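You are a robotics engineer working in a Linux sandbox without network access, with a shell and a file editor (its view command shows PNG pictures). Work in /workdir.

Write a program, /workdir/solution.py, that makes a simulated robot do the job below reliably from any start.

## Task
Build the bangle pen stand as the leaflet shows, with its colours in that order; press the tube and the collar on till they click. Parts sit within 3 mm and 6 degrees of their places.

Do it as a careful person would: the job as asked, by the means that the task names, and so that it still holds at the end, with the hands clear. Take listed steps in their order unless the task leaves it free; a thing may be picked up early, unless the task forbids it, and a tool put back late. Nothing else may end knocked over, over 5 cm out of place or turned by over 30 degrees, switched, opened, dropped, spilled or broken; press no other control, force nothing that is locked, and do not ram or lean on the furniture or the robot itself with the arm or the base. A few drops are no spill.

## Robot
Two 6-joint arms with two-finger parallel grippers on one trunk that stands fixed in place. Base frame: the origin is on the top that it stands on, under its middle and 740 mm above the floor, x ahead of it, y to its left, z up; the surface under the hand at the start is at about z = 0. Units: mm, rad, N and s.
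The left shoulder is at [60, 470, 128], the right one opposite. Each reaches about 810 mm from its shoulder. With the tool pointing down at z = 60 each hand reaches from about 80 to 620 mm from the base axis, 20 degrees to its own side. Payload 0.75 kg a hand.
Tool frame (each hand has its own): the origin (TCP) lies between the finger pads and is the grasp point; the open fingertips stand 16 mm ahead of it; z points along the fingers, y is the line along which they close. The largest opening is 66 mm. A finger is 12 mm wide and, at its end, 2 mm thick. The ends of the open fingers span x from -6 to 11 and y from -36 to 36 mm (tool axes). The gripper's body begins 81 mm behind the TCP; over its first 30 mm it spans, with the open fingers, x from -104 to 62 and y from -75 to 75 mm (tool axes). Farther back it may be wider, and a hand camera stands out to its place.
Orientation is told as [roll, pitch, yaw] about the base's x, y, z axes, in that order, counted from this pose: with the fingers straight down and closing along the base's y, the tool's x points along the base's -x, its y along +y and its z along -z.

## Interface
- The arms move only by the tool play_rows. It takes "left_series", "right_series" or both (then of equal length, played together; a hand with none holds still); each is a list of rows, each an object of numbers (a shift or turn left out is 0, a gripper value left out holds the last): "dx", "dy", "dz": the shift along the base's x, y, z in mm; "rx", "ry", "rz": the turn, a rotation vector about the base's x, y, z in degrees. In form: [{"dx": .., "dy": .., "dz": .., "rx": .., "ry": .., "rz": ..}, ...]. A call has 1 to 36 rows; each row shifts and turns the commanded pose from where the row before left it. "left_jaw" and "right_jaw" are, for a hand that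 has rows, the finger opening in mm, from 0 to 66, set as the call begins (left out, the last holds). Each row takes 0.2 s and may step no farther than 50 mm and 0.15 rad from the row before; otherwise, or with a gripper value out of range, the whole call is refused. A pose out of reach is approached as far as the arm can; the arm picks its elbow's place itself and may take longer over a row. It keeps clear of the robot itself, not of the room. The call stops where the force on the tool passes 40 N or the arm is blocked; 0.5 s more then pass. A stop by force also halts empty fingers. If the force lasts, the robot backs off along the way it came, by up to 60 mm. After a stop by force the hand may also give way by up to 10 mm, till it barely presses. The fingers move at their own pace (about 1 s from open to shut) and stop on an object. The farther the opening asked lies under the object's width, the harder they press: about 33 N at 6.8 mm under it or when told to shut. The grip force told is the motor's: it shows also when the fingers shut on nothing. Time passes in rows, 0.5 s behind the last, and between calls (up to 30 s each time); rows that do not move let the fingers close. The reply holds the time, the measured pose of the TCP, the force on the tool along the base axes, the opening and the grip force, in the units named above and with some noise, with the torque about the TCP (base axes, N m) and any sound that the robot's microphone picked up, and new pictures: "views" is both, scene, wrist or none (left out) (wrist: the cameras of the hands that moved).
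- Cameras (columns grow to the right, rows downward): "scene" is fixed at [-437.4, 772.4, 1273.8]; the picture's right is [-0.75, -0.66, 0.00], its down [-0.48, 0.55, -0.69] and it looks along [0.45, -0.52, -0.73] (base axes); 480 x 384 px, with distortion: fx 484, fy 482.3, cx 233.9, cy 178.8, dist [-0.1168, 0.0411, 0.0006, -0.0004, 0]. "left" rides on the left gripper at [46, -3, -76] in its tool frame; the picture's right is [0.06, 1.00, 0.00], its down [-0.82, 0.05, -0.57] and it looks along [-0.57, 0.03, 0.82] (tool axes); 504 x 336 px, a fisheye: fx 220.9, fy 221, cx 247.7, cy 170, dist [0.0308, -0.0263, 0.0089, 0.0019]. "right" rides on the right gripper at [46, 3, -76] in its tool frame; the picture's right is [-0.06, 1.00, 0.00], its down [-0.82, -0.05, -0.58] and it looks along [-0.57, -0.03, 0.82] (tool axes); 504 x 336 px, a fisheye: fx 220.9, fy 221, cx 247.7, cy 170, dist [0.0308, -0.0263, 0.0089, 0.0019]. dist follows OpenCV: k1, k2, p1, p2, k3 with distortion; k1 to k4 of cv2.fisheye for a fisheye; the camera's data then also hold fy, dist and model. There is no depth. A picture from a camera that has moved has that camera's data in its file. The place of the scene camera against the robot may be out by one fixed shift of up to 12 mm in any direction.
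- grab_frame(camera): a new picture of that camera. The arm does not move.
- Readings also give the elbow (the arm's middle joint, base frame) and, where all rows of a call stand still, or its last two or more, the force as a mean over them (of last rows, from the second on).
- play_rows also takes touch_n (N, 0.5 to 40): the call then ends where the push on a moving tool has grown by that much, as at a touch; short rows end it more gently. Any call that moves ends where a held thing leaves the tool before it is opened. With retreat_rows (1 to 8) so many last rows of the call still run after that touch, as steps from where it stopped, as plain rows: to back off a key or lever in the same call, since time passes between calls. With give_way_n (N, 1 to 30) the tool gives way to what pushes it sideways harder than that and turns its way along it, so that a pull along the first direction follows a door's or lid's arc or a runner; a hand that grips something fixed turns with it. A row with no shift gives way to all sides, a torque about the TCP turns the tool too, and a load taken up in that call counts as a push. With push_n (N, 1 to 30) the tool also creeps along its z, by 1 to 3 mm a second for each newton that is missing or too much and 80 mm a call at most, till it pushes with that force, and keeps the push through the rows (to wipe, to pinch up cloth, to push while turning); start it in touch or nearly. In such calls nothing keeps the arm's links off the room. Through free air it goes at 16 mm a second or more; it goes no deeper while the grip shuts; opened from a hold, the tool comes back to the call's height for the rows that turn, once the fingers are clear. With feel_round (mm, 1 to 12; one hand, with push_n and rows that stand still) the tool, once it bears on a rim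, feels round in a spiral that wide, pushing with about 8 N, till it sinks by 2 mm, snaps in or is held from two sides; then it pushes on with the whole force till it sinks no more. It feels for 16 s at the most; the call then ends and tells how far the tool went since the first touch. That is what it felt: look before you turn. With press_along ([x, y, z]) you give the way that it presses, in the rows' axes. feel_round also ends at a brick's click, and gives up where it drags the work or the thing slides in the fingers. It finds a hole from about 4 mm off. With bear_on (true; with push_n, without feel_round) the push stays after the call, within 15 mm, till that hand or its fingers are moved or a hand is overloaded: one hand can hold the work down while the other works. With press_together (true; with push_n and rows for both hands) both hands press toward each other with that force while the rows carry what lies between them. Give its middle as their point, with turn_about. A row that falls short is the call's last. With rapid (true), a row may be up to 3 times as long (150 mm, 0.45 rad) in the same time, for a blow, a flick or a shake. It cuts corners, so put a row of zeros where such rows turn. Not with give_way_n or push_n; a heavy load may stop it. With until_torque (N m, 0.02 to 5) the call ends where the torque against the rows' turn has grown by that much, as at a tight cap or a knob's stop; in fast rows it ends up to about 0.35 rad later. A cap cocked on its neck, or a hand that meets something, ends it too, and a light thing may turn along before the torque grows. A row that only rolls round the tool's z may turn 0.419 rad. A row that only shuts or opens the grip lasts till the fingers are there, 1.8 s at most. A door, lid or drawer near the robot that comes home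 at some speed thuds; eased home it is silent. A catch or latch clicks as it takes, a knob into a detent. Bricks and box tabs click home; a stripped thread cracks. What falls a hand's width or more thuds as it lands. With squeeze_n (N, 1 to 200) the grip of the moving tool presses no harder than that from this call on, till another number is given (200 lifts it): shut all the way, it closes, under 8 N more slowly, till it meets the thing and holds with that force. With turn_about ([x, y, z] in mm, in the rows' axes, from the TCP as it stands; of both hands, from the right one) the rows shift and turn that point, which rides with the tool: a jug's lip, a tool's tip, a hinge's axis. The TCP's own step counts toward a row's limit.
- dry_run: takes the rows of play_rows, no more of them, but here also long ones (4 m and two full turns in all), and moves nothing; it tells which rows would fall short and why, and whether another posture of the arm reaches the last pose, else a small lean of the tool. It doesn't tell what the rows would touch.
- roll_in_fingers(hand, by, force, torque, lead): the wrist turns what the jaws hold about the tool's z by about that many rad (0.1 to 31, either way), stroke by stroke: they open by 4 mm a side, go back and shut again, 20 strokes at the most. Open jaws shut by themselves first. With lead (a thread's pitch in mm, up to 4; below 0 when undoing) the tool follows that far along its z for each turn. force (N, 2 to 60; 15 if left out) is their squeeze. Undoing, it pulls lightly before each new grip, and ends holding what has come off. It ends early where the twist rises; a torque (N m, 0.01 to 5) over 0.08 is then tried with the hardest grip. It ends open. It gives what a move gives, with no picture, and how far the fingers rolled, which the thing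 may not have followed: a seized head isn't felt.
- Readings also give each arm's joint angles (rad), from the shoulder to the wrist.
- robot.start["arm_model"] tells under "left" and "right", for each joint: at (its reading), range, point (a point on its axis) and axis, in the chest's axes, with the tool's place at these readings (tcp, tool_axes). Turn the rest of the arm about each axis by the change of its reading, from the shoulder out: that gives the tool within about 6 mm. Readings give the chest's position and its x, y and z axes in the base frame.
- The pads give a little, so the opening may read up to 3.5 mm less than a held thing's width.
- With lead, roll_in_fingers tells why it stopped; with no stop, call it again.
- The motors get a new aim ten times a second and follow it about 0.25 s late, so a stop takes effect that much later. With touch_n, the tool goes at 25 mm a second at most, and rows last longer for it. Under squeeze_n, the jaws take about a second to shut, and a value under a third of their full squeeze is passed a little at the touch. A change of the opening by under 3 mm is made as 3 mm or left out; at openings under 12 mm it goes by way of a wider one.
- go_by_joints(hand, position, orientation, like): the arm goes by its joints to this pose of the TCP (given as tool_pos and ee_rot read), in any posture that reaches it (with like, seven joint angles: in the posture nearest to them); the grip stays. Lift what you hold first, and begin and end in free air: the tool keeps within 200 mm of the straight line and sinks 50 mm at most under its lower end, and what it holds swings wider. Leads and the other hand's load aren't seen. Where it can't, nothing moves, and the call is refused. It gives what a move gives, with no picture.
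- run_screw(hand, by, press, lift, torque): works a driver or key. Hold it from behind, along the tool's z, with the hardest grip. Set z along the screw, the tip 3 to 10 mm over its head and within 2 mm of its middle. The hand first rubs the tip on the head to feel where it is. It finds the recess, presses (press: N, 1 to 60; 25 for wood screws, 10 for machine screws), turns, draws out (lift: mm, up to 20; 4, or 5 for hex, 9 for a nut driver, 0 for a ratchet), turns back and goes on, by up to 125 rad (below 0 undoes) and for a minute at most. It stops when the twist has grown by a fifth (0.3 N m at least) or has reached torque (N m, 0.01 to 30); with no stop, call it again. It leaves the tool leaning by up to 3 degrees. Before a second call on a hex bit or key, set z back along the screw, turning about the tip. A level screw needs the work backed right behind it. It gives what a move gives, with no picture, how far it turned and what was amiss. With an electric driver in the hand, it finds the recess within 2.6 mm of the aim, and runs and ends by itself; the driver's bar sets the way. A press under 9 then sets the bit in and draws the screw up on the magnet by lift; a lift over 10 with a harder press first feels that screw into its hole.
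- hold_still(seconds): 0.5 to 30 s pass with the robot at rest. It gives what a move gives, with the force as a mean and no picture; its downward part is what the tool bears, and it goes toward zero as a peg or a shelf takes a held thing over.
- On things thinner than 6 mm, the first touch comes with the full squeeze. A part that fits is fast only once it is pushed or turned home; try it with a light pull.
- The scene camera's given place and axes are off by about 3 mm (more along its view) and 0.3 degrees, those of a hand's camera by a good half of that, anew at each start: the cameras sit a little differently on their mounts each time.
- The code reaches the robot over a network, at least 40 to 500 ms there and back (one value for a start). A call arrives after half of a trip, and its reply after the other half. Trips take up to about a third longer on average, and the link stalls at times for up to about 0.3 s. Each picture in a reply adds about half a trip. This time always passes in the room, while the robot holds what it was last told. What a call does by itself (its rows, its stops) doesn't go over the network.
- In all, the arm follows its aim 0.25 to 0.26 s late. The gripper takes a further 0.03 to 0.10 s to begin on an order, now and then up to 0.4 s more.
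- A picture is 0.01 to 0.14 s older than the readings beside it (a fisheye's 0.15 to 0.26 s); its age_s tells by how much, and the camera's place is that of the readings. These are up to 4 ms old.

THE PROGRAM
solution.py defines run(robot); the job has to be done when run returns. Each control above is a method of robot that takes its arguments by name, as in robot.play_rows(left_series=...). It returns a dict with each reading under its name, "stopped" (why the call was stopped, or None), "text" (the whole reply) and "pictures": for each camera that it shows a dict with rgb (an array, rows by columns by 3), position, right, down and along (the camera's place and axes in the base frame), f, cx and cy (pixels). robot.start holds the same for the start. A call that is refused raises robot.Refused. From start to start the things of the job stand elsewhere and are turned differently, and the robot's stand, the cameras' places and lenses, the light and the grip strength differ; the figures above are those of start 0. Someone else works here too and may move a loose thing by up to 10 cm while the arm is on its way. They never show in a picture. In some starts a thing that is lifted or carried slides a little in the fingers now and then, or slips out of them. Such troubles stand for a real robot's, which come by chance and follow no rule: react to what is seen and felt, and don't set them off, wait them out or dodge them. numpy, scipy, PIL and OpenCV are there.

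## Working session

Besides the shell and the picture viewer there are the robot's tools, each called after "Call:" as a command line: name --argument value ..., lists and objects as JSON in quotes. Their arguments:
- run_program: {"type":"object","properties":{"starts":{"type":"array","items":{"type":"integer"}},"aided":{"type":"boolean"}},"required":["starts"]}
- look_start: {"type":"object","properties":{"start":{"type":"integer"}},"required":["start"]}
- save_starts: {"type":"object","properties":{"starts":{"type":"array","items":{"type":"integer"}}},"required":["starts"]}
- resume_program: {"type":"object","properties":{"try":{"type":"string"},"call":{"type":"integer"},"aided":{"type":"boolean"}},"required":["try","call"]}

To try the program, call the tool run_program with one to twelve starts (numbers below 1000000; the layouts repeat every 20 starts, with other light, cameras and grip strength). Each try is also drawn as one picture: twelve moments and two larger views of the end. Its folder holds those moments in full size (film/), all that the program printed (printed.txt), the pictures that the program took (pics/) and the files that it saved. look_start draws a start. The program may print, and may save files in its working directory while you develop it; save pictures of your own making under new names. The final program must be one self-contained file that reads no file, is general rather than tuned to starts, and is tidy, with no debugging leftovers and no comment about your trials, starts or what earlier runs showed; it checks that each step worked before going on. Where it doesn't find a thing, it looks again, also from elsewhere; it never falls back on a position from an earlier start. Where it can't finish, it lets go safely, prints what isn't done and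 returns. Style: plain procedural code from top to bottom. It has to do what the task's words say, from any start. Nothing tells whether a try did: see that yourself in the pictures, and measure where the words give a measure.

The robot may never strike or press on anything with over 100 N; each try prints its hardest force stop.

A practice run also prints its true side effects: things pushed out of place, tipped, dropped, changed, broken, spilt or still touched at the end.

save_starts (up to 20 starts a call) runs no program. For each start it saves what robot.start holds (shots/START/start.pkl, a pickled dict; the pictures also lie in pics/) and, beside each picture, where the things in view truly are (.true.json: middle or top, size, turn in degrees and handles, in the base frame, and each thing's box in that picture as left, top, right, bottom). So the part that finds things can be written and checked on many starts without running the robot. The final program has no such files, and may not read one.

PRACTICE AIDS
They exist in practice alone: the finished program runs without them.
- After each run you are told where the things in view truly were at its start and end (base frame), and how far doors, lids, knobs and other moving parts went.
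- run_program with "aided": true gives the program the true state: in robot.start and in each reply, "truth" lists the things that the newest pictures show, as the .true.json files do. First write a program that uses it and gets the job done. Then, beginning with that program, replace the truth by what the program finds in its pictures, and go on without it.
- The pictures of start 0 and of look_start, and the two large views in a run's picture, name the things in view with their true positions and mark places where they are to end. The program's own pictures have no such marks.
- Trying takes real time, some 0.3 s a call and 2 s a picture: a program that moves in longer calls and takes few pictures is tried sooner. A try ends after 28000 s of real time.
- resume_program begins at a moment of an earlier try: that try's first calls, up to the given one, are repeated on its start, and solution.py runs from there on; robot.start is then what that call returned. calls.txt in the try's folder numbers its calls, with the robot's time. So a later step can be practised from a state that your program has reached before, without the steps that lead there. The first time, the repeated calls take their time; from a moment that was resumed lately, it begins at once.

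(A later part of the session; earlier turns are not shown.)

```bash
cd /workdir; cat src/p0_head.py src/p1_camera.py src/p2_shapes.py
```

```text
"""Builds the bangle pen stand: tube onto the foot, five bangles, divider, pearl collar.

The hand cameras find the parts. The same pictures calibrate the arms, whose readings are some degrees off.
All lengths are in mm and all angles in rad. A pose is (position, matrix of axes) in the base frame.
"""
import itertools
from types import SimpleNamespace

import cv2
import numpy as np
from scipy.spatial.transform import Rotation

BANGLES = ['red', 'yellow', 'green', 'blue', 'pink']  # the leaflet's order, from the bottom up
SPARE = 'purple'
SIDES = {'left': 1, 'right': -1}
X, Y, Z = np.eye(3)
DOWN = np.diag([-1., 1, -1])
ORIGIN = np.zeros(3), np.eye(3)
BOARD_TOP = 12
HOVER = 50
ATTEMPTS = 6

# Heights of a part's middle: in its place, where it meets its narrow fit on the way down, and clear above the stand.
SEAT = {'tube': 70., **{name: 35.5 + 15 * k for k, name in enumerate(BANGLES)}, 'divider': 84., 'collar': 110.5}
ENTRY = {'tube': 80., **dict.fromkeys(BANGLES, 119.5), 'divider': 158., 'collar': 117.5}
ABOVE = {'tube': 102., **dict.fromkeys(BANGLES, 141.), 'divider': 177., 'collar': 152.}
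# How far above a part's middle the fingertips hold it, and with what force (N). The card tube bears little.
GRIP_DEPTH = {'tube': 22, **dict.fromkeys(BANGLES, -2), 'divider': 33, 'collar': -1}
SQUEEZE = {'tube': 8, **dict.fromkeys(BANGLES, 15), 'divider': 15, 'collar': 15}
# The parts that click: how far above their middle the fingertips are when they press, and at what opening.
PRESS_GRIP = {'tube': (28, 22), 'collar': (5.5, 46)}


class Trouble(Exception):
    """A step has not worked."""


# ---------------------------------------------------------------- geometry

def rot(vector):
    return cv2.Rodrigues(np.array(vector, float))[0]


def rotvec(matrix):
    return Rotation.from_matrix(matrix).as_rotvec()


def norm(vector):
    return np.linalg.norm(vector, axis=-1)


def unit(vector):
    return vector / (norm(vector)[..., None] + 1e-12)


def angle(a, b):
    return np.arccos(np.clip(unit(a) @ unit(b), -1, 1))


def swing(a, b):
    """The least turn that takes direction a to direction b."""
    axis = np.cross(a, b)
    return rot(unit(axis if norm(axis) > 1e-9 else np.cross(a, [.3, .5, .8])) * angle(a, b))


def compose(a, b):
    return a[0] + a[1] @ b[0], a[1] @ b[1]


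def inverse(a):
    return -a[1].T @ a[0], a[1].T


def is_upright(pose):
    return pose[1][2, 2] > .7


# ---------------------------------------------------------------- arm

JOINT_LOW = np.array([-3.05, -1.81, .04, -3.05, -1.83, -3.05])
JOINT_HIGH = np.array([3.05, 1.22, 3.10, 3.05, 2.19, 3.05])
UPPER_ARM = np.array([59.5, 0, 300])
FOREARM, HAND = 300, 200


def shoulder(side):
    return np.array([60, 470 * SIDES[side], 128.])


def chain(side, q):
    """Tool pose at joint angles q, and a point on and the direction of each joint's axis."""
    s = -SIDES[side]
    base = rot(Z * s * q[0])
    fore = base @ rot(Y * (q[1] + q[2]))
    rolled = fore @ rot(Z * s * q[3])
    tool = rolled @ rot(Y * q[4]) @ rot(Z * s * q[5])
    top = shoulder(side)
    elbow = top + base @ rot(Y * q[1]) @ UPPER_ARM
    wrist = elbow + FOREARM * fore[:, 2]
    points = np.array([top, top, elbow, wrist, wrist, wrist])
    axes = np.array([s * Z, base[:, 1], base[:, 1], s * fore[:, 2], rolled[:, 1], s * tool[:, 2]])
    return (wrist + HAND * tool[:, 2], tool), points, axes


def forward(side, q):
    return chain(side, q)[0]


def joints_for(side, pose):
    """Joint angles for a tool pose, with the elbow up and the wrist bent forward; None if out of reach."""
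    s = -SIDES[side]
    wrist = pose[0] - HAND * pose[1][:, 2] - shoulder(side)
    upper, span = norm(UPPER_ARM), norm(wrist)
    if not 60 < span < upper + FOREARM:
        return None
    heading = np.arctan2(wrist[1], wrist[0])
    slope = np.arctan2(np.hypot(wrist[0], wrist[1]), wrist[2])
    lean = slope - np.arccos((upper ** 2 + span ** 2 - FOREARM ** 2) / (2 * upper * span))
    pitch = slope + np.arccos((FOREARM ** 2 + span ** 2 - upper ** 2) / (2 * FOREARM * span))
    lean -= np.arctan2(UPPER_ARM[0], UPPER_ARM[2])
    m = (rot(Z * heading) @ rot(Y * pitch)).T @ pose[1]
    return np.array([s * heading, lean, pitch - lean, s * np.arctan2(m[1, 2], m[0, 2]),
                     np.arccos(np.clip(m[2, 2], -1, 1)), s * np.arctan2(m[2, 1], -m[2, 0])])


def read_pose(reply, side):
    turn = Rotation.from_euler('xyz', reply[side + '_ee_rot']).as_matrix()
    return np.array(reply[side + '_tool_pos'], float), turn @ DOWN


def aim(heading, lean=0., roll=0.):
    """Tool axes with the fingers leaning from straight down toward a heading, rolled about themselves."""
    return rot(Z * heading) @ rot(-Y * lean) @ rot(Z * roll) @ DOWN


# ---------------------------------------------------------------- pictures

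# Hue, its spread and least saturation.
COLOURS = {'red': (358, 11, .42), 'yellow': (44, 9, .58), 'green': (132, 22, .3), 'blue': (228, 16, .35),
           'pink': (328, 13, .3), 'purple': (276, 18, .3), 'divider': (178, 16, .3), 'collar': (34, 14, .25),
           'foot': (20, 14, .3), 'tube': (30, 12, .25)}
# What a finger hides from its camera, and three of its edges; y counts from the finger's pad.
FINGER_OUTLINE = np.array([(12, 60, -75), (22, 30, -56), (25, 28, -43), (7, 36, -16), (6.5, 1, 18), (5.5, -1.2, 18),
                           (-6, -1.2, 18), (-31, 5, -49), (-31, 5, -56), (-16, 4, -66), (-16, 4, -85)])
FINGER_EDGES = np.array([[(14.44, 14.91, -14), (8.33, 2.19, 16)], [(5.38, 0, 16), (-4, 0, 16)],
                         [(-1.35, -.05, 16), (-21.8, 5.67, -40)]])


def project(lens, points):
    """Pixels of points given in the frame of a fisheye camera."""
    k = lens['dist']
    radius = np.hypot(points[..., 0], points[..., 1]) + 1e-9
    t = np.minimum(np.arctan2(radius, points[..., 2]), 1.5)
    s = t * t
    scale = t * (1 + s * (k[0] + s * (k[1] + s * (k[2] + s * k[3])))) / radius
    return np.stack([lens['cx'] + lens['f'] * scale * points[..., 0],
                     lens['cy'] + lens['fy'] * scale * points[..., 1]], -1)


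def pixels(pic, points):
    return project(pic['lens'], (points - pic['pose'][0]) @ pic['pose'][1])


def sample(image, uv):
    flat = uv.reshape(-1, uv.shape[-2], 2).astype(np.float32)
    values = cv2.remap(image, flat[..., 0], flat[..., 1], cv2.INTER_LINEAR, borderValue=0)
    return values.reshape(uv.shape[:-1] + image.shape[2:])


def ramp(value, low, high):
    return np.clip((value - low) / (high - low), 0, 1).astype(np.float32)


def read_picture(w, side, reply):
    """A hand camera's picture, with the joint angles, the camera's mount and the pixels that show the scene."""
    raw = reply['pictures'][side]
    tool = read_pose(reply, side)
    u, _, v = np.linalg.svd(np.array([raw['right'], raw['down'], raw['along']]).T)
    pic = {'side': side, 'lens': {key: raw[key] for key in ('f', 'fy', 'cx', 'cy', 'dist')},
           'mount': compose(inverse(tool), (np.array(raw['position'], float), u @ v)),
           'q': joints_for(side, tool), 'opening': reply[side + '_width'], 'rgb': raw['rgb'].astype(np.float32)}
    rows, cols = raw['rgb'].shape[:2]
    free = np.zeros((rows, cols), np.float32)
    cv2.circle(free, (int(raw['cx']), int(raw['cy'])), 242, 1, -1)
    free[:2] = free[-14:] = free[:, :2] = free[:, -2:] = 0
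    outline = np.linspace(FINGER_OUTLINE[:-1], FINGER_OUTLINE[1:], 8, axis=1).reshape(-1, 3)
    for sign in (1, -1):
        points = (outline + Y * pic['opening'] / 2) * [1, sign, 1]
        uv = project(pic['lens'], (points - pic['mount'][0] - w.arms[side].camera_shift) @ pic['mount'][1])
        border = cols / 2 + sign * cols
        polygon = np.vstack([uv, (uv[-1, 0], 2 * rows), (border, 2 * rows), (border, uv[0, 1])])
        cv2.fillPoly(free, [polygon.round().astype(np.int32)], 0)
    high, low = pic['rgb'].max(2), pic['rgb'].min(2)
    pale = pic['rgb'][(free > 0) & (high - low < .27 * high) & (high > 90) & (high < 250)]
    white = np.median(pale / pale.mean(1, keepdims=True), 0) if len(pale) > 300 else np.ones(3, np.float32)
    smooth = cv2.GaussianBlur(pic['rgb'], (0, 0), .6)
    unclipped = smooth * (1 + .25 * ramp(smooth, 248, 255) * ramp(smooth[..., 1:2], 230, 210))
    hue, saturation, value = cv2.split(cv2.cvtColor(unclipped / white, cv2.COLOR_RGB2HSV))
    pic['hue'], pic['saturation'] = (hue / 2).round().astype(np.uint8), saturation * ramp(value, 15, 30)
    pic['free'], pic['maps'], pic['sightings'] = free, {}, []
    pic['pose'] = camera_pose(w, pic)
    return pic


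def darkness(rgb):
    return -np.log(rgb.mean(2) + 10)


def colour_map(pic, name):
    """How much each pixel has the colour of a part, from 0 to 1."""
    if name not in pic['maps']:
        hue, spread, least = COLOURS[name]
        away = ((2 * np.arange(256, dtype=np.float32) - hue + 180) % 360 - 180) / spread
        likeness = np.exp(-.5 * np.minimum(away ** 4, 30))
        pic['maps'][name] = cv2.LUT(pic['hue'], likeness) * ramp(pic['saturation'], least - .1, least + .1)
    return pic['maps'][name]


def edge_pixels(lens, points, tangents, outward):
    """Pixels of edge points (camera frame) and the edge's outward normals in the picture."""
    uv = project(lens, points)
    normals = unit(project(lens, points + .1 * tangents) - uv)[:, ::-1] * [1, -1]
    return uv, normals * np.sign(((project(lens, points + .1 * outward) - uv) * normals).sum(1))[:, None]


def seek_edges(rgb, free, inner, uv, normals, reach, floor):
    """Seeks along each normal for a sharp edge with the map `inner` on its inner side.

    Gives the offset, a score, and whether the place is in view. An edge without that colour scores up to `floor`.
    """
    steps = np.arange(-reach - 2.5, reach + 2.6, .5)
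    lines = uv[:, None] + steps[None, :, None] * normals[:, None]
    profile, clear, colour = sample(rgb, lines), sample(free, lines) > .99, sample(inner, lines)
    slope = norm(profile[:, 2:] - profile[:, :-2])
    peaks = (slope[:, 4:-4] >= slope[:, 3:-5]) & (slope[:, 4:-4] > slope[:, 5:-3])
    agrees = np.maximum(np.maximum(colour[:, 2:-8], colour[:, 3:-7]) - colour[:, 10:], np.reshape(floor, (-1, 1)))
    score = ramp(slope[:, 4:-4], 2, 22) * peaks * agrees * clear[:, :-10] * clear[:, 10:]
    score = score * np.exp(-.5 * (steps[5:-5] / reach) ** 2)
    i, k = np.arange(len(uv)), score.argmax(1)
    a, b, c = slope[i, k + 3], slope[i, k + 4], slope[i, k + 5]
    offset = steps[k + 5] + np.clip(.25 * (a - c) / np.minimum(a - 2 * b + c, -1e-6), -.5, .5)
    return offset, score[i, k], clear[:, len(steps) // 2 - 4] & clear[:, len(steps) // 2 + 4]


# ---------------------------------------------------------------- shapes of the parts, and their fit to pictures

def circle(radius, height, count=48):
    a = (np.arange(count) + .5) * 2 * np.pi / count
    return np.c_[radius * np.cos(a), radius * np.sin(a), np.full(count, height)], np.c_[-np.sin(a), np.cos(a), 0 * a]


def turned_shape(profile, rims=None, barrel=None, marks=()):
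    """A solid of revolution with a profile of (radius, height) points.

    `rims` are the corners that make its outline, `barrel` is a plain side (radius, from, to) and
    `marks` are circles (radius, height, way) where the part's colour ends toward that way along the axis.
    """
    profile = np.array(profile, float)
    grid = np.zeros((1800, 600), np.uint8)
    cv2.fillPoly(grid, [np.round((profile + [0, 60]) * 160).astype(np.int32)], 1, shift=4)

    def inside(points):
        radius = np.minimum(np.hypot(points[..., 0], points[..., 1]) * 10 + .5, 599).astype(int)
        return grid[np.clip(points[..., 2] * 10 + 600.5, 0, 1799).astype(int), radius] > 0

    circles = [circle(*corner) for corner in (profile if rims is None else rims)]
    sections = np.stack([circle(*corner, 24)[0] for corner in profile], 1)
    return {'points': np.vstack([c[0] for c in circles]), 'tangents': np.vstack([c[1] for c in circles]),
            'inside': inside, 'size': norm(profile).max(), 'barrel': barrel, 'marks': marks,
            'pieces': np.hstack([sections, np.roll(sections, 1, 0)])}


def divider_shape(lowest=-50):
    """A cross of four vanes that are narrower at the top, with its edges above some height."""
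    corners = np.array([(2, -46), (21.2, -46), (21.2, 24), (12, 24), (12, 46), (2, 46)])
    points, tangents = [], []
    for a, b in zip(corners, corners[1:]):
        for r, z in np.linspace(a, b, int(norm(b - a) / 6) + 4)[1:-1]:
            for quarter, face in itertools.product(range(4), (1, -1)) if z > lowest else ():
                turn = rot(Z * quarter * np.pi / 2)
                points.append(turn @ [r, face, z])
                tangents.append(turn @ unit(np.array([b[0] - a[0], 0, b[1] - a[1]])))

    def inside(p):
        x, y, z = abs(p[..., 0]), abs(p[..., 1]), p[..., 2]
        return (np.minimum(x, y) < 1) & (abs(z) < 46) & (np.maximum(x, y) < np.where(z < 24, 21.2, 12))

    vane = np.array([(r, face, z) for r, z in corners for face in (1, -1)])
    return {'points': np.array(points), 'tangents': np.array(tangents), 'inside': inside, 'size': 52,
            'barrel': None, 'marks': (), 'pieces': np.array([vane @ rot(Z * k * np.pi / 2) for k in range(4)])}


FOOT_RIMS = [(50, -12.7), (50, -2.3), (46.3, 2.3)]
SHAPES = dict.fromkeys(BANGLES + [SPARE], turned_shape([(26, -6.6), (28.9, -6.6), (28.9, 6.6), (26, 6.6)]))
COLLAR_RIMS = [(29.4, -5), (29.4, 5.3), (19.3, 5.3), (19.3, 2.4)]
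SHAPES['collar'] = turned_shape(COLLAR_RIMS + [(24.5, 2.4), (24.5, -5)], rims=COLLAR_RIMS)
SHAPES['foot'] = turned_shape([(0, -13)] + FOOT_RIMS + [(22, 2.5), (22, 11), (20, 13), (0, 13)], rims=FOOT_RIMS)
SHAPES['tube'] = turned_shape([(22.5, -42), (24.5, -42), (24.5, 42), (22.5, 42)], rims=[(24.5, -42), (24.5, 42)],
                              barrel=(24.5, -38, 30), marks=[(24.5, 34, -1), (24.5, -42, 1)])
SHAPES['divider'] = divider_shape()
DIVIDER_TOP = divider_shape(20)


def outline(shape, eye):
    """Edges seen from `eye` (in the part's frame): points, tangents, outward directions, least colour scores."""
    points, tangents = shape['points'], shape['tangents']
    floors = np.full(len(points), .15 if shape['barrel'] is None else .6)
    if shape['barrel'] is not None and np.hypot(*eye[:2]) > shape['barrel'][0] + 1:
        radius, low, high = shape['barrel']
        count = int(min(16, 2 + 36 * np.sqrt(eye[:2] @ eye[:2] - radius ** 2) / norm(eye)))
        for sign in (1, -1):
            a = np.arctan2(eye[1], eye[0]) + sign * np.arccos(radius / np.hypot(*eye[:2]))
            line = np.linspace(low, high, count)[:, None] * Z + [radius * np.cos(a), radius * np.sin(a), 0]
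            points, tangents = np.vstack([points, line]), np.vstack([tangents, np.tile(Z, (count, 1))])
            floors = np.r_[floors, np.ones(count)]
    sight = unit(points - eye)
    outward = unit(np.cross(sight, tangents))
    steps = np.arange(-shape['size'], shape['size'], .7) - (points * sight).sum(1)[:, None]
    rays = points[:, None] + steps[..., None] * sight[:, None]
    hits = [shape['inside'](rays + sign * .35 * outward[:, None]).any(1) for sign in (1, -1)]
    keep = hits[0] != hits[1]
    edges = [(points[keep], tangents[keep], np.where(hits[0][:, None], -outward, outward)[keep], floors[keep])]
    for radius, height, way in shape['marks']:
        points, tangents = circle(radius, height)
        keep = (unit(eye - points) * points * [1, 1, 0]).sum(1) > .03 * radius
        if not (keep[:, None] & (norm(points[:, None] - edges[0][0]) < .01)).any():
            edges.append((points[keep], tangents[keep], np.tile(Z * way, (keep.sum(), 1)), np.full(keep.sum(), .15)))
    if shape['barrel'] is not None and 60 < eye[2] < 180:
        points, tangents = circle(22.5, 42)
        keep = points @ unit(eye * [1, 1, 0]) > 0
        edges.append((points[keep], tangents[keep], points[keep] * [1, 1, 0] / 22.5, np.full(keep.sum(), .6)))
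    return [np.concatenate(column) for column in zip(*edges)]


def fit_part(pics, name, pose, slack, reaches=(5, 3, 2), shape=None):
    """Fits a part's outline to the edges in some pictures, starting at `pose`.

    `slack` is how far the pose may be off: three shifts and three turns, along the base's axes.
    Gives the pose, the share of the outline that is in view, and the share of that which lies on edges.
    """
    position, axes = pose
    bias, weights = 0., 1 / np.r_[slack, .3] ** 2
    for reach in reaches:
        found, total, in_view = [], 1, 0
        for pic in pics:
            local = compose(inverse(pic['pose']), (position, axes))
            points, tangents, outward, floors = outline(shape or SHAPES[name], inverse(local)[0])
            total += len(points)
            if len(points) and local[0][2] > .2 * norm(local[0]):
                uv, normals = edge_pixels(pic['lens'], points @ local[1].T + local[0], tangents @ local[1].T,
                                          outward @ local[1].T)
                offset, score, seen = seek_edges(pic['rgb'], pic['free'], colour_map(pic, name), uv, normals, reach, floors)
                in_view += seen.sum()
                k = seen & (score > .08)
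                found.append((pic, points[k], (uv + offset[:, None] * normals)[k], normals[k], np.minimum(2 * score[k], 1)))
        if sum(len(item[1]) for item in found) < 14:
            return SimpleNamespace(pose=pose, view=in_view / total, match=0., count=0)
        trust = np.concatenate([item[4] for item in found])
        for _ in range(4):
            misses, slopes = [], []
            for pic, points, uv, normals, _ in found:
                arms = points @ axes.T
                along = (pixels(pic, arms + position + np.r_[[[0, 0, 0]], np.eye(3) / 100][:, None]) * normals).sum(2)
                misses.append(along[0] - (uv * normals).sum(1) + bias)
                slope = (along[1:] - along[0]).T * 100
                slopes.append(np.c_[slope, np.cross(arms, slope), np.ones(len(arms))])
            miss, slope = np.concatenate(misses), np.vstack(slopes)
            weighted = slope.T * 4 * trust / (1 + (4 * miss / reach) ** 2)
            away = np.r_[position - pose[0], rotvec(axes @ pose[1].T), bias]
            change = -np.linalg.solve(weighted @ slope + np.diag(weights), weighted @ miss + weights * away)
            position, axes, bias = position + change[:3], rot(change[3:6]) @ axes, bias + change[6]
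    count = (trust * (abs(miss) < .8)).sum()
    return SimpleNamespace(pose=(position, axes), view=in_view / total, match=count / max(in_view, 1), count=count)


def hidden(pic, parts):
    """A picture without the pixels that some parts (pairs of name and pose) cover."""
    covered = np.zeros(pic['free'].shape, np.uint8)
    for name, (position, axes) in parts:
        for uv in pixels(pic, SHAPES[name]['pieces'] @ axes.T + position):
            cv2.fillConvexPoly(covered, cv2.convexHull(uv.round().astype(np.int32)), 1)
    return dict(pic, free=pic['free'] * (1 - cv2.dilate(covered, np.ones((3, 3)))), plan=[None])


def facing(pic, pose, radius, heights, least=.3):
    """Points on the side of a round part that is turned toward the camera."""
    points = np.vstack([circle(radius, height)[0] for height in heights])
    eye = compose(inverse(pose), pic['pose'])[0]
    return points[(unit(eye - points) * points * [1, 1, 0]).sum(1) > least * radius] @ pose[1].T + pose[0]


def seen_at(pic, image, points):
    """The values of an image at those of some points that the picture shows."""
    uv = pixels(pic, np.vstack([points, pic['pose'][0]]))[None]
    return sample(image, uv)[0, :-1][sample(pic['free'], uv)[0, :-1] > .99]


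def tube_likeness(pic, pose):
    """Whether a picture shows the brown band, the pale barrel and the brown inside where a pose puts them."""
    places = [facing(pic, pose, 24.5, (-34, -20, -5), .05), facing(pic, pose, 24.5, (37, 39), .05)]
    places += [np.vstack([circle(radius, end, 12)[0] for radius in (8, 16)]) @ pose[1].T + pose[0] for end in (-42, 42)
               if unit(compose(inverse(pose), pic['pose'])[0] - end * Z)[2] * np.sign(end) > .25]
    colours = [seen_at(pic, pic['rgb'], points) for points in places]
    if min(len(colour) for colour in colours[:2]) < 4:
        return .5
    barrel, *browns = (np.median(colour, 0) + 1 for colour in colours if len(colour) > 3)
    warmth = min(np.log(brown[0] / brown[2] * barrel[2] / barrel[0]) for brown in browns)
    return ramp(warmth, .1, .33) * ramp(browns[0][0] / barrel[0], .35, .6)
```

```bash
cd /workdir; cat src/p3_find.py
```

```text
# ---------------------------------------------------------------- finding the parts

CELL = 2.5
GRID = np.stack(np.meshgrid(np.arange(-20, 600., CELL), np.arange(-440, 441., CELL), [0.], indexing='ij'), -1)[:, :, 0]
ROUND_PARTS = ['foot'] + BANGLES + [SPARE, 'collar']
# Height of a part's middle when it lies on the board.
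REST = dict(dict.fromkeys(BANGLES + [SPARE], 19.5), foot=25., collar=17.5, tube=36.5, divider=58.)


def in_view(pic, point):
    return sample(pic['free'], pixels(pic, point + 15 * np.r_[np.eye(3), -np.eye(3)][None])).mean() > .6


def plan_view(pics, name, height):
    """A part's colour on a level plane, as a mean over the pictures, and where they show that plane."""
    colour = count = 0
    for pic in pics:
        key = (height, *pic['pose'][0])
        if pic.get('plan', [None])[0] != key:
            uv = pixels(pic, GRID + Z * height).astype(np.float32)
            near = norm(GRID - pic['pose'][0]) < 1.8 * pic['pose'][0][2] + 60
            pic['plan'] = key, uv, sample(pic['free'], uv) * near
        _, uv, free = pic['plan']
        colour, count = colour + sample(colour_map(pic, name), uv) * free, count + free
    return colour / np.maximum(count, 1), np.minimum(count, 1)


def window(size):
    """Coordinates of the cells of a square mask that reaches `size` from its middle."""
    cells = int(size / CELL)
    return np.mgrid[-cells:cells + 1, -cells:cells + 1] * CELL


def mean_under(view, mask):
    """The mean colour under a mask at each place of a plan view, and the share of the mask that is in view."""
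    mask = (mask / mask.sum()).astype(np.float32)
    colour, free = (cv2.filter2D(image, -1, mask, borderType=cv2.BORDER_CONSTANT) for image in view)
    return colour / np.maximum(free, .05), free


def contrast(view, mask, *surroundings):
    """How much more colour a plan view shows under a mask than under each of some others."""
    colour, free = mean_under(view, mask)
    others = [mean_under(view, around) for around in surroundings]
    return np.min([(colour - other) * share for other, share in others], 0) * (free > .55)


def peaks(w, score, count, least):
    """The best cells of a score over the grid, at least 2 cm apart and in front of the leaflet."""
    score, cells = score * (GRID[..., 0] < (w.parts['foot'][0][0] + 235 if 'foot' in w.parts else np.inf)), []
    while len(cells) < count and score.max() > least:
        i, k = np.unravel_index(score.argmax(), score.shape)
        cells.append((i, k))
        score[max(i - 8, 0):i + 9, max(k - 8, 0):k + 9] = 0
        least = max(least, .5 * score.max())
    return cells


def rated_fit(pics, name, guess, slack, reaches):
    """Fits a guess to the nearest pictures that show it. The match counts only as far as the rest agrees."""
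    if len(pics) > 1:
        pics = sorted((pic for pic in pics if in_view(pic, guess[0])), key=lambda pic: norm(pic['pose'][0] - guess[0]))[:4]
    fit = fit_part(pics, name, guess, slack, reaches)
    fit.match *= fit.view > (.3 if name == 'divider' else .45)
    if name == 'tube' and fit.match:
        fit.match *= .5 + .5 * np.median([tube_likeness(pic, fit.pose) for pic in pics])
    return fit


def best_fit(pics, name, guesses, slack, least=.45, tries=0, good=.8):
    """The best fit from some guesses, or None. Till one is good, it makes so many tries from poses around them."""
    best = max((rated_fit(pics, name, guess, slack, (7, 4, 2)) for guess in guesses), key=lambda fit: fit.match, default=None)
    random = np.random.default_rng(0)
    for k in range(tries):
        if not best or best.match > good:
            break
        (position, axes), scale = ((guesses[k // 3 % len(guesses)], 1), (best.pose, .5), (best.pose, .15))[k % 3]
        step = random.normal(size=6) * slack * scale
        top = .7 * SIZES[name][1] * axes[:, 2]
        fit = rated_fit(pics, name, (position + step[:3] + top - rot(step[3:]) @ top, rot(step[3:]) @ axes), slack, (14, 8, 4, 2))
        if fit.match > best.match + .03:
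            best = fit
    return best if best and best.match > least else None


def round_places(w, pics, name, count, height=18):
    """Where the pictures show a ring or a disc of a part's colour at some height."""
    radii = {'foot': (0, 25, 44, 57), 'collar': (13, 20, 28, 36), 'tube': (0, 0, 22, 31)}
    hole, inner, outer, beyond = radii.get(name, (17, 24, 31, 38))
    radius = np.hypot(*window(beyond + 8))
    view = plan_view(pics, name, height)
    if (view[0] > .3).sum() < 30:
        return []
    score = contrast(view, (radius > inner) & (radius < outer), (radius < hole) * 4. + (radius > beyond) * (radius < beyond + 8))
    return [GRID[cell] + Z * height for cell in peaks(w, score, count, .12)]


def find_round(w, pics, name):
    """A bangle, the collar or the foot, lying flat or tilted where no other round part is."""
    taken = [pose[0] for other, pose in w.parts.items() if other != name and other in ('foot', 'yellow', 'collar')]
    places = [place for place in round_places(w, pics, name, 5)
              if name not in ('yellow', 'collar') or all(norm(place - other) > 30 for other in taken)]
    fit = best_fit(pics, name, [(place, np.eye(3)) for place in places[:3]], [10, 10, 10, .1, .1, .01], .3)
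    return fit and refit_round(pics, name, fit.pose[0])


def refit_round(pics, name, place):
    """The best fit near a place. A part is taken to lie flat unless a tilt fits clearly better."""
    flat = best_fit(pics, name, [(place, np.eye(3))], [6, 6, 6, .005, .005, .005])
    if name == 'foot' or (flat and flat.match > .85):
        return flat
    guesses = [(place, rot(.28 * axis)) for axis in (X, -X, Y, -Y, 0 * Z)]
    tilted = best_fit(pics, name, guesses, [6, 6, 6, .2, .2, .01])
    if tilted and (not flat or (tilted.match > flat.match + .04 and angle(tilted.pose[1][:, 2], Z) > .07)):
        return tilted
    return flat


def lying(heading):
    """Axes of a part that lies with its top toward a heading."""
    return rot(Z * heading) @ rot(Y * np.pi / 2)


def find_tube(w, pics):
    """The tube, lying (a brown band at the end of a pale barrel) or standing (a brown disc high up)."""
    view = plan_view(pics, 'tube', 58)
    x, y = window(72)
    headings, scores = np.radians(np.arange(0, 360, 12)), []
    for heading in headings:
        along, across = x * np.cos(heading) + y * np.sin(heading), abs(y * np.cos(heading) - x * np.sin(heading))
        barrel = [(along > low) & (along < high) & (across < 15) for low, high in ((-18, -7), (-68, -18))]
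        scores.append(contrast(view, (abs(along) < 4) & (across < 13), *barrel))
    scores, guesses = np.array(scores), []
    for cell in peaks(w, scores.max(0), 8, .2):
        axes = lying(headings[scores[:, cell[0], cell[1]].argmax()])
        guesses.append((GRID[cell] + Z * REST['tube'] - 37.5 * axes[:, 2], axes))
    fit = best_fit(pics, 'tube', guesses, [10, 10, 2, .03, .03, .2], .2)
    fits = [fit and refit_tube(w, pics, fit.pose)]
    fits += [refit_tube(w, pics, (place - 42 * Z, np.eye(3))) for place in round_places(w, pics, 'tube', 2, 98)]
    return max((fit for fit in fits if fit and fit.match > .68), key=lambda fit: fit.match, default=None)


def refit_tube(w, pics, pose):
    """The best fit near a pose, trying a lying tube's band at either end. It rests flat unless it clearly doesn't."""
    position, axes = pose
    if is_upright(pose):
        return best_fit(pics, 'tube', [pose], [6, 6, 8, .05, .05, .01], .65, 12)
    axes = lying(np.arctan2(axes[1, 2], axes[0, 2]))
    position = np.r_[position[:2], ground(w, position) + LYING['tube']]
    guesses = [(position + axes @ [0, aside, back], rot(Z * turn) @ axes)
               for aside in (0, -6, 6) for back, turn in ((0, 0), (-8, np.pi))]
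    flat = best_fit(pics, 'tube', guesses, [6, 6, .7, .01, .01, .15], .55, 36, .75)
    if flat and flat.match > .78:
        return flat
    loose = best_fit(pics, 'tube', [pose] + guesses[:2], [6, 6, 6, .15, .15, .15], .6, 36)
    return loose if loose and (not flat or loose.match > flat.match + .08) else flat


def find_divider(w, pics):
    """The standing divider: its colour at several heights over one place."""
    disc = np.hypot(*window(6)) < 6
    score = np.mean([mean_under(plan_view(pics, 'divider', height), disc)[0] for height in (20, 55, 95)], 0)
    guesses = [(GRID[cell] + Z * REST['divider'], rot(Z * yaw))
               for cell in peaks(w, score, 2, .5) for yaw in np.radians([0, 22, 45, 67])]
    return best_fit(pics, 'divider', guesses, [10, 10, 2, .02, .02, .3])


def find_fallen(w, pics, name):
    """A ring that stands on its edge, or the divider lying on two of its vanes."""
    score = mean_under(plan_view(pics, name, BOARD_TOP + LYING[name]), np.hypot(*window(18)) < 18)[0]
    guesses = [grounded(w, name, spun((GRID[cell], lying(heading)), np.pi / 4))
               for cell in peaks(w, score, 1, .35) for heading in np.radians(range(0, 360, 20))]
    return best_fit(pics, name, guesses, [10, 10, 2, .03, .03, .2], .6, 18)


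def find_caught(w, pics, name):
    """A ring that has caught on the tube's rim."""
    places = [place for place in round_places(w, pics, name, 2, 115) if norm(place - over_foot(w, 115)[0]) < 35]
    return best_fit(pics, name, [(place, np.eye(3)) for place in places], [8, 8, 8, .25, .25, .01], .5, 30)


def seek(w, pics, name):
    """Seeks a part anywhere in some pictures. After a mishap it may also lie otherwise, if that fits clearly better."""
    if name == 'tube':
        return find_tube(w, pics)
    fit = find_divider(w, pics) if name == 'divider' else find_round(w, pics, name)
    if name in w.tumbled:
        for finder in [find_fallen] + [find_caught] * (name != 'divider'):
            odd = None if fit and fit.match > .85 else finder(w, pics, name)
            fit = odd if odd and (not fit or odd.match > fit.match + .08) else fit
    return fit


def find(w, pics, name):
    fit = seek(w, pics, name)
    if fit:
        note_part(w, name, fit.pose)
    return fit


def note_part(w, name, pose):
    """Notes a part's pose. A round part that has been moved becomes a new landmark."""
    w.parts[name] = pose
    if name in ROUND_PARTS and (name not in w.mark_of or norm(w.marks[w.mark_of[name]].place - pose[0]) > 6):
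        w.mark_of[name] = len(w.marks)
        w.marks.append(SimpleNamespace(name=name, place=pose[0]))


# ---------------------------------------------------------------- calibration

ERROR_SIZES = np.array([.017, .009, .007, .05, .035, .05, 1.5, 1.5, 1.5, 7, 4, 2, .003, .003, .003])


def calibrate_camera(w, side):
    """Finds how far the camera sits off its stated place, from the edges of the open fingers."""
    pics = [pic for pic in w.pics if pic['side'] == side]
    pic, shift = pics[-1], np.zeros(3)
    rgb = np.percentile([p['rgb'] for p in pics], 70, 0).astype(np.float32)
    dark = darkness(rgb)
    points = np.linspace(FINGER_EDGES[:, 0], FINGER_EDGES[:, 1], 20, axis=1)[:, 3:-2].reshape(-1, 3) + Y * pic['opening'] / 2
    tangents = np.repeat(unit(FINGER_EDGES[:, 1] - FINGER_EDGES[:, 0]), 15, 0)
    outward = np.repeat([X, -Y, -Y], 15, 0)
    points, tangents, outward = (np.vstack([v, v * [1, -1, 1]]) @ pic['mount'][1] for v in (points, tangents, outward))
    for reach in (12, 6, 3, 2):
        local = points - (pic['mount'][0] + shift) @ pic['mount'][1]
        uv, normals = edge_pixels(pic['lens'], local, tangents, outward)
        offset, score, _ = seek_edges(rgb, np.ones_like(dark), dark, uv, normals, reach, 0)
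        slope = np.array([((project(pic['lens'], local - row / 100) - uv) * normals).sum(1) * 100 for row in pic['mount'][1]]).T
        change = np.zeros(3)
        for _ in range(5):
            weighted = slope.T * 4 * score / (1 + (4 * (slope @ change - offset) / reach) ** 2)
            change = np.linalg.solve(weighted @ slope + np.eye(3) / 4, weighted @ offset - shift / 4)
        shift = shift + change
    w.arms[side].camera_shift = shift


def on_board(w, position, margin):
    return (abs(position[:2] - w.parts['foot'][0][:2] - [40, 0]) < np.array([140, 280]) - margin).all()


def calibrate(w, rounds):
    """Adjusts both arms' errors and the landmarks' places until all sightings agree.

    A landmark is a round part at one place. `rounds` are the scales at which sightings count as wrong.
    """
    sides = list(w.arms)
    for scale in rounds:
        size = 30 + 3 * len(w.marks)
        weights = np.r_[np.tile(1 / ERROR_SIZES ** 2, 2), np.full(size - 30, 1e-6)]
        pull = np.r_[-weights[:30] * np.concatenate([w.arms[side].errors for side in sides]), np.zeros(size - 30)]
        for k, mark in enumerate(w.marks):
            miss = REST[mark.name] - mark.place[2]
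            if mark.name == 'foot' or on_board(w, mark.place, 5):
                weights[32 + 3 * k] = 16 / (1 + (miss / (.6 * scale)) ** 2) ** (1 if mark.name == 'foot' else 2)
                pull[32 + 3 * k] = weights[32 + 3 * k] * miss
        normal = np.diag(weights)
        for pic in w.pics:
            eye, axes = pic['pose'] = camera_pose(w, pic)
            arm = w.arms[pic['side']]
            tool, points, directions = chain(pic['side'], pic['q'] + arm.errors[:6])
            for k, seen in pic['sightings']:
                place = w.marks[k].place
                local, ray, distance = (place - eye) @ axes, unit(seen), norm(seen)
                slope = axes.T @ np.c_[-np.cross(directions, place - points).T, -tool[1], -np.eye(3)]
                slope = np.c_[slope, np.cross(local, np.eye(3)).T, axes.T]
                along = np.outer(ray, ray)
                whiten = along / (.5 + distance ** 2 / 15000) + (np.eye(3) - along) / (.3 + .001 * distance)
                miss, slope = whiten @ (seen - local), whiten @ slope
                trust = 1 / (1 + miss @ miss / (3 * scale) ** 2) ** 2
                columns = np.r_[15 * sides.index(pic['side']) + np.arange(15), 30 + 3 * k + np.arange(3)]
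                normal[np.ix_(columns, columns)] += trust * slope.T @ slope
                pull[columns] += trust * slope.T @ miss
        change = np.linalg.solve(normal, pull)
        for i, side in enumerate(sides):
            w.arms[side].errors += change[15 * i:15 * i + 15]
        for k, mark in enumerate(w.marks):
            mark.place = mark.place + change[30 + 3 * k:33 + 3 * k]
    for pic in w.pics:
        pic['pose'] = camera_pose(w, pic)
    for name, k in w.mark_of.items():
        w.parts[name] = w.marks[k].place, w.parts[name][1]


def add_sightings(w, pic):
    """Measures the landmarks that a picture shows at their places, and gives their names."""
    pic['sightings'] = []
    for name, k in w.mark_of.items():
        pose = w.parts[name]
        distance = norm(pose[0] - pic['pose'][0])
        if distance < 450 and in_view(pic, pose[0]):
            fit = fit_part([pic], name, pose, [4, 4, 4, .005, .005, .005], (6, 3, 2))
            if fit.view > .55 and fit.match > .55 and norm(fit.pose[0] - pose[0]) < 4 + distance / 40:
                pic['sightings'].append((k, compose(inverse(pic['pose']), fit.pose)[0]))
    return [w.marks[k].name for k, _ in pic['sightings']]


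def first_calibration(w):
    """Calibrates from pictures whose places are still centimetres off, and tells whether they show the foot."""
    w.marks, w.mark_of, w.parts = [], {}, {}
    for name in ('foot', 'red', 'green', 'blue', 'pink', SPARE):
        fits = [(pic, best_fit([pic], name, [(place, np.eye(3)) for place in round_places(w, [pic], name, 2)],
                               [25, 25, 25, .1, .1, .01], .55)) for pic in w.pics]
        fits = [(pic, fit.pose) for pic, fit in fits if fit and abs(fit.pose[0][2]) < 70]
        if fits:
            places = np.array([pose[0] for _, pose in fits])
            near = norm(places[:, None] - places) < 50
            note_part(w, name, (np.median(places[near[near.sum(1).argmax()]], 0), np.eye(3)))
            for pic, pose in fits:
                pic['sightings'].append((w.mark_of[name], compose(inverse(pic['pose']), pose)[0]))
    if 'foot' not in w.parts:
        return False
    calibrate(w, [30, 30, 15, 8, 4, 2])
    w.marks, w.mark_of, w.parts = [], {}, {}
    for name in ROUND_PARTS:
        find(w, w.pics, name)
    if 'foot' not in w.parts:
        return False
    for _ in range(2):
        for pic in w.pics:
            add_sightings(w, pic)
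        calibrate(w, [3, 1.5, 1, 1])
    return True
```

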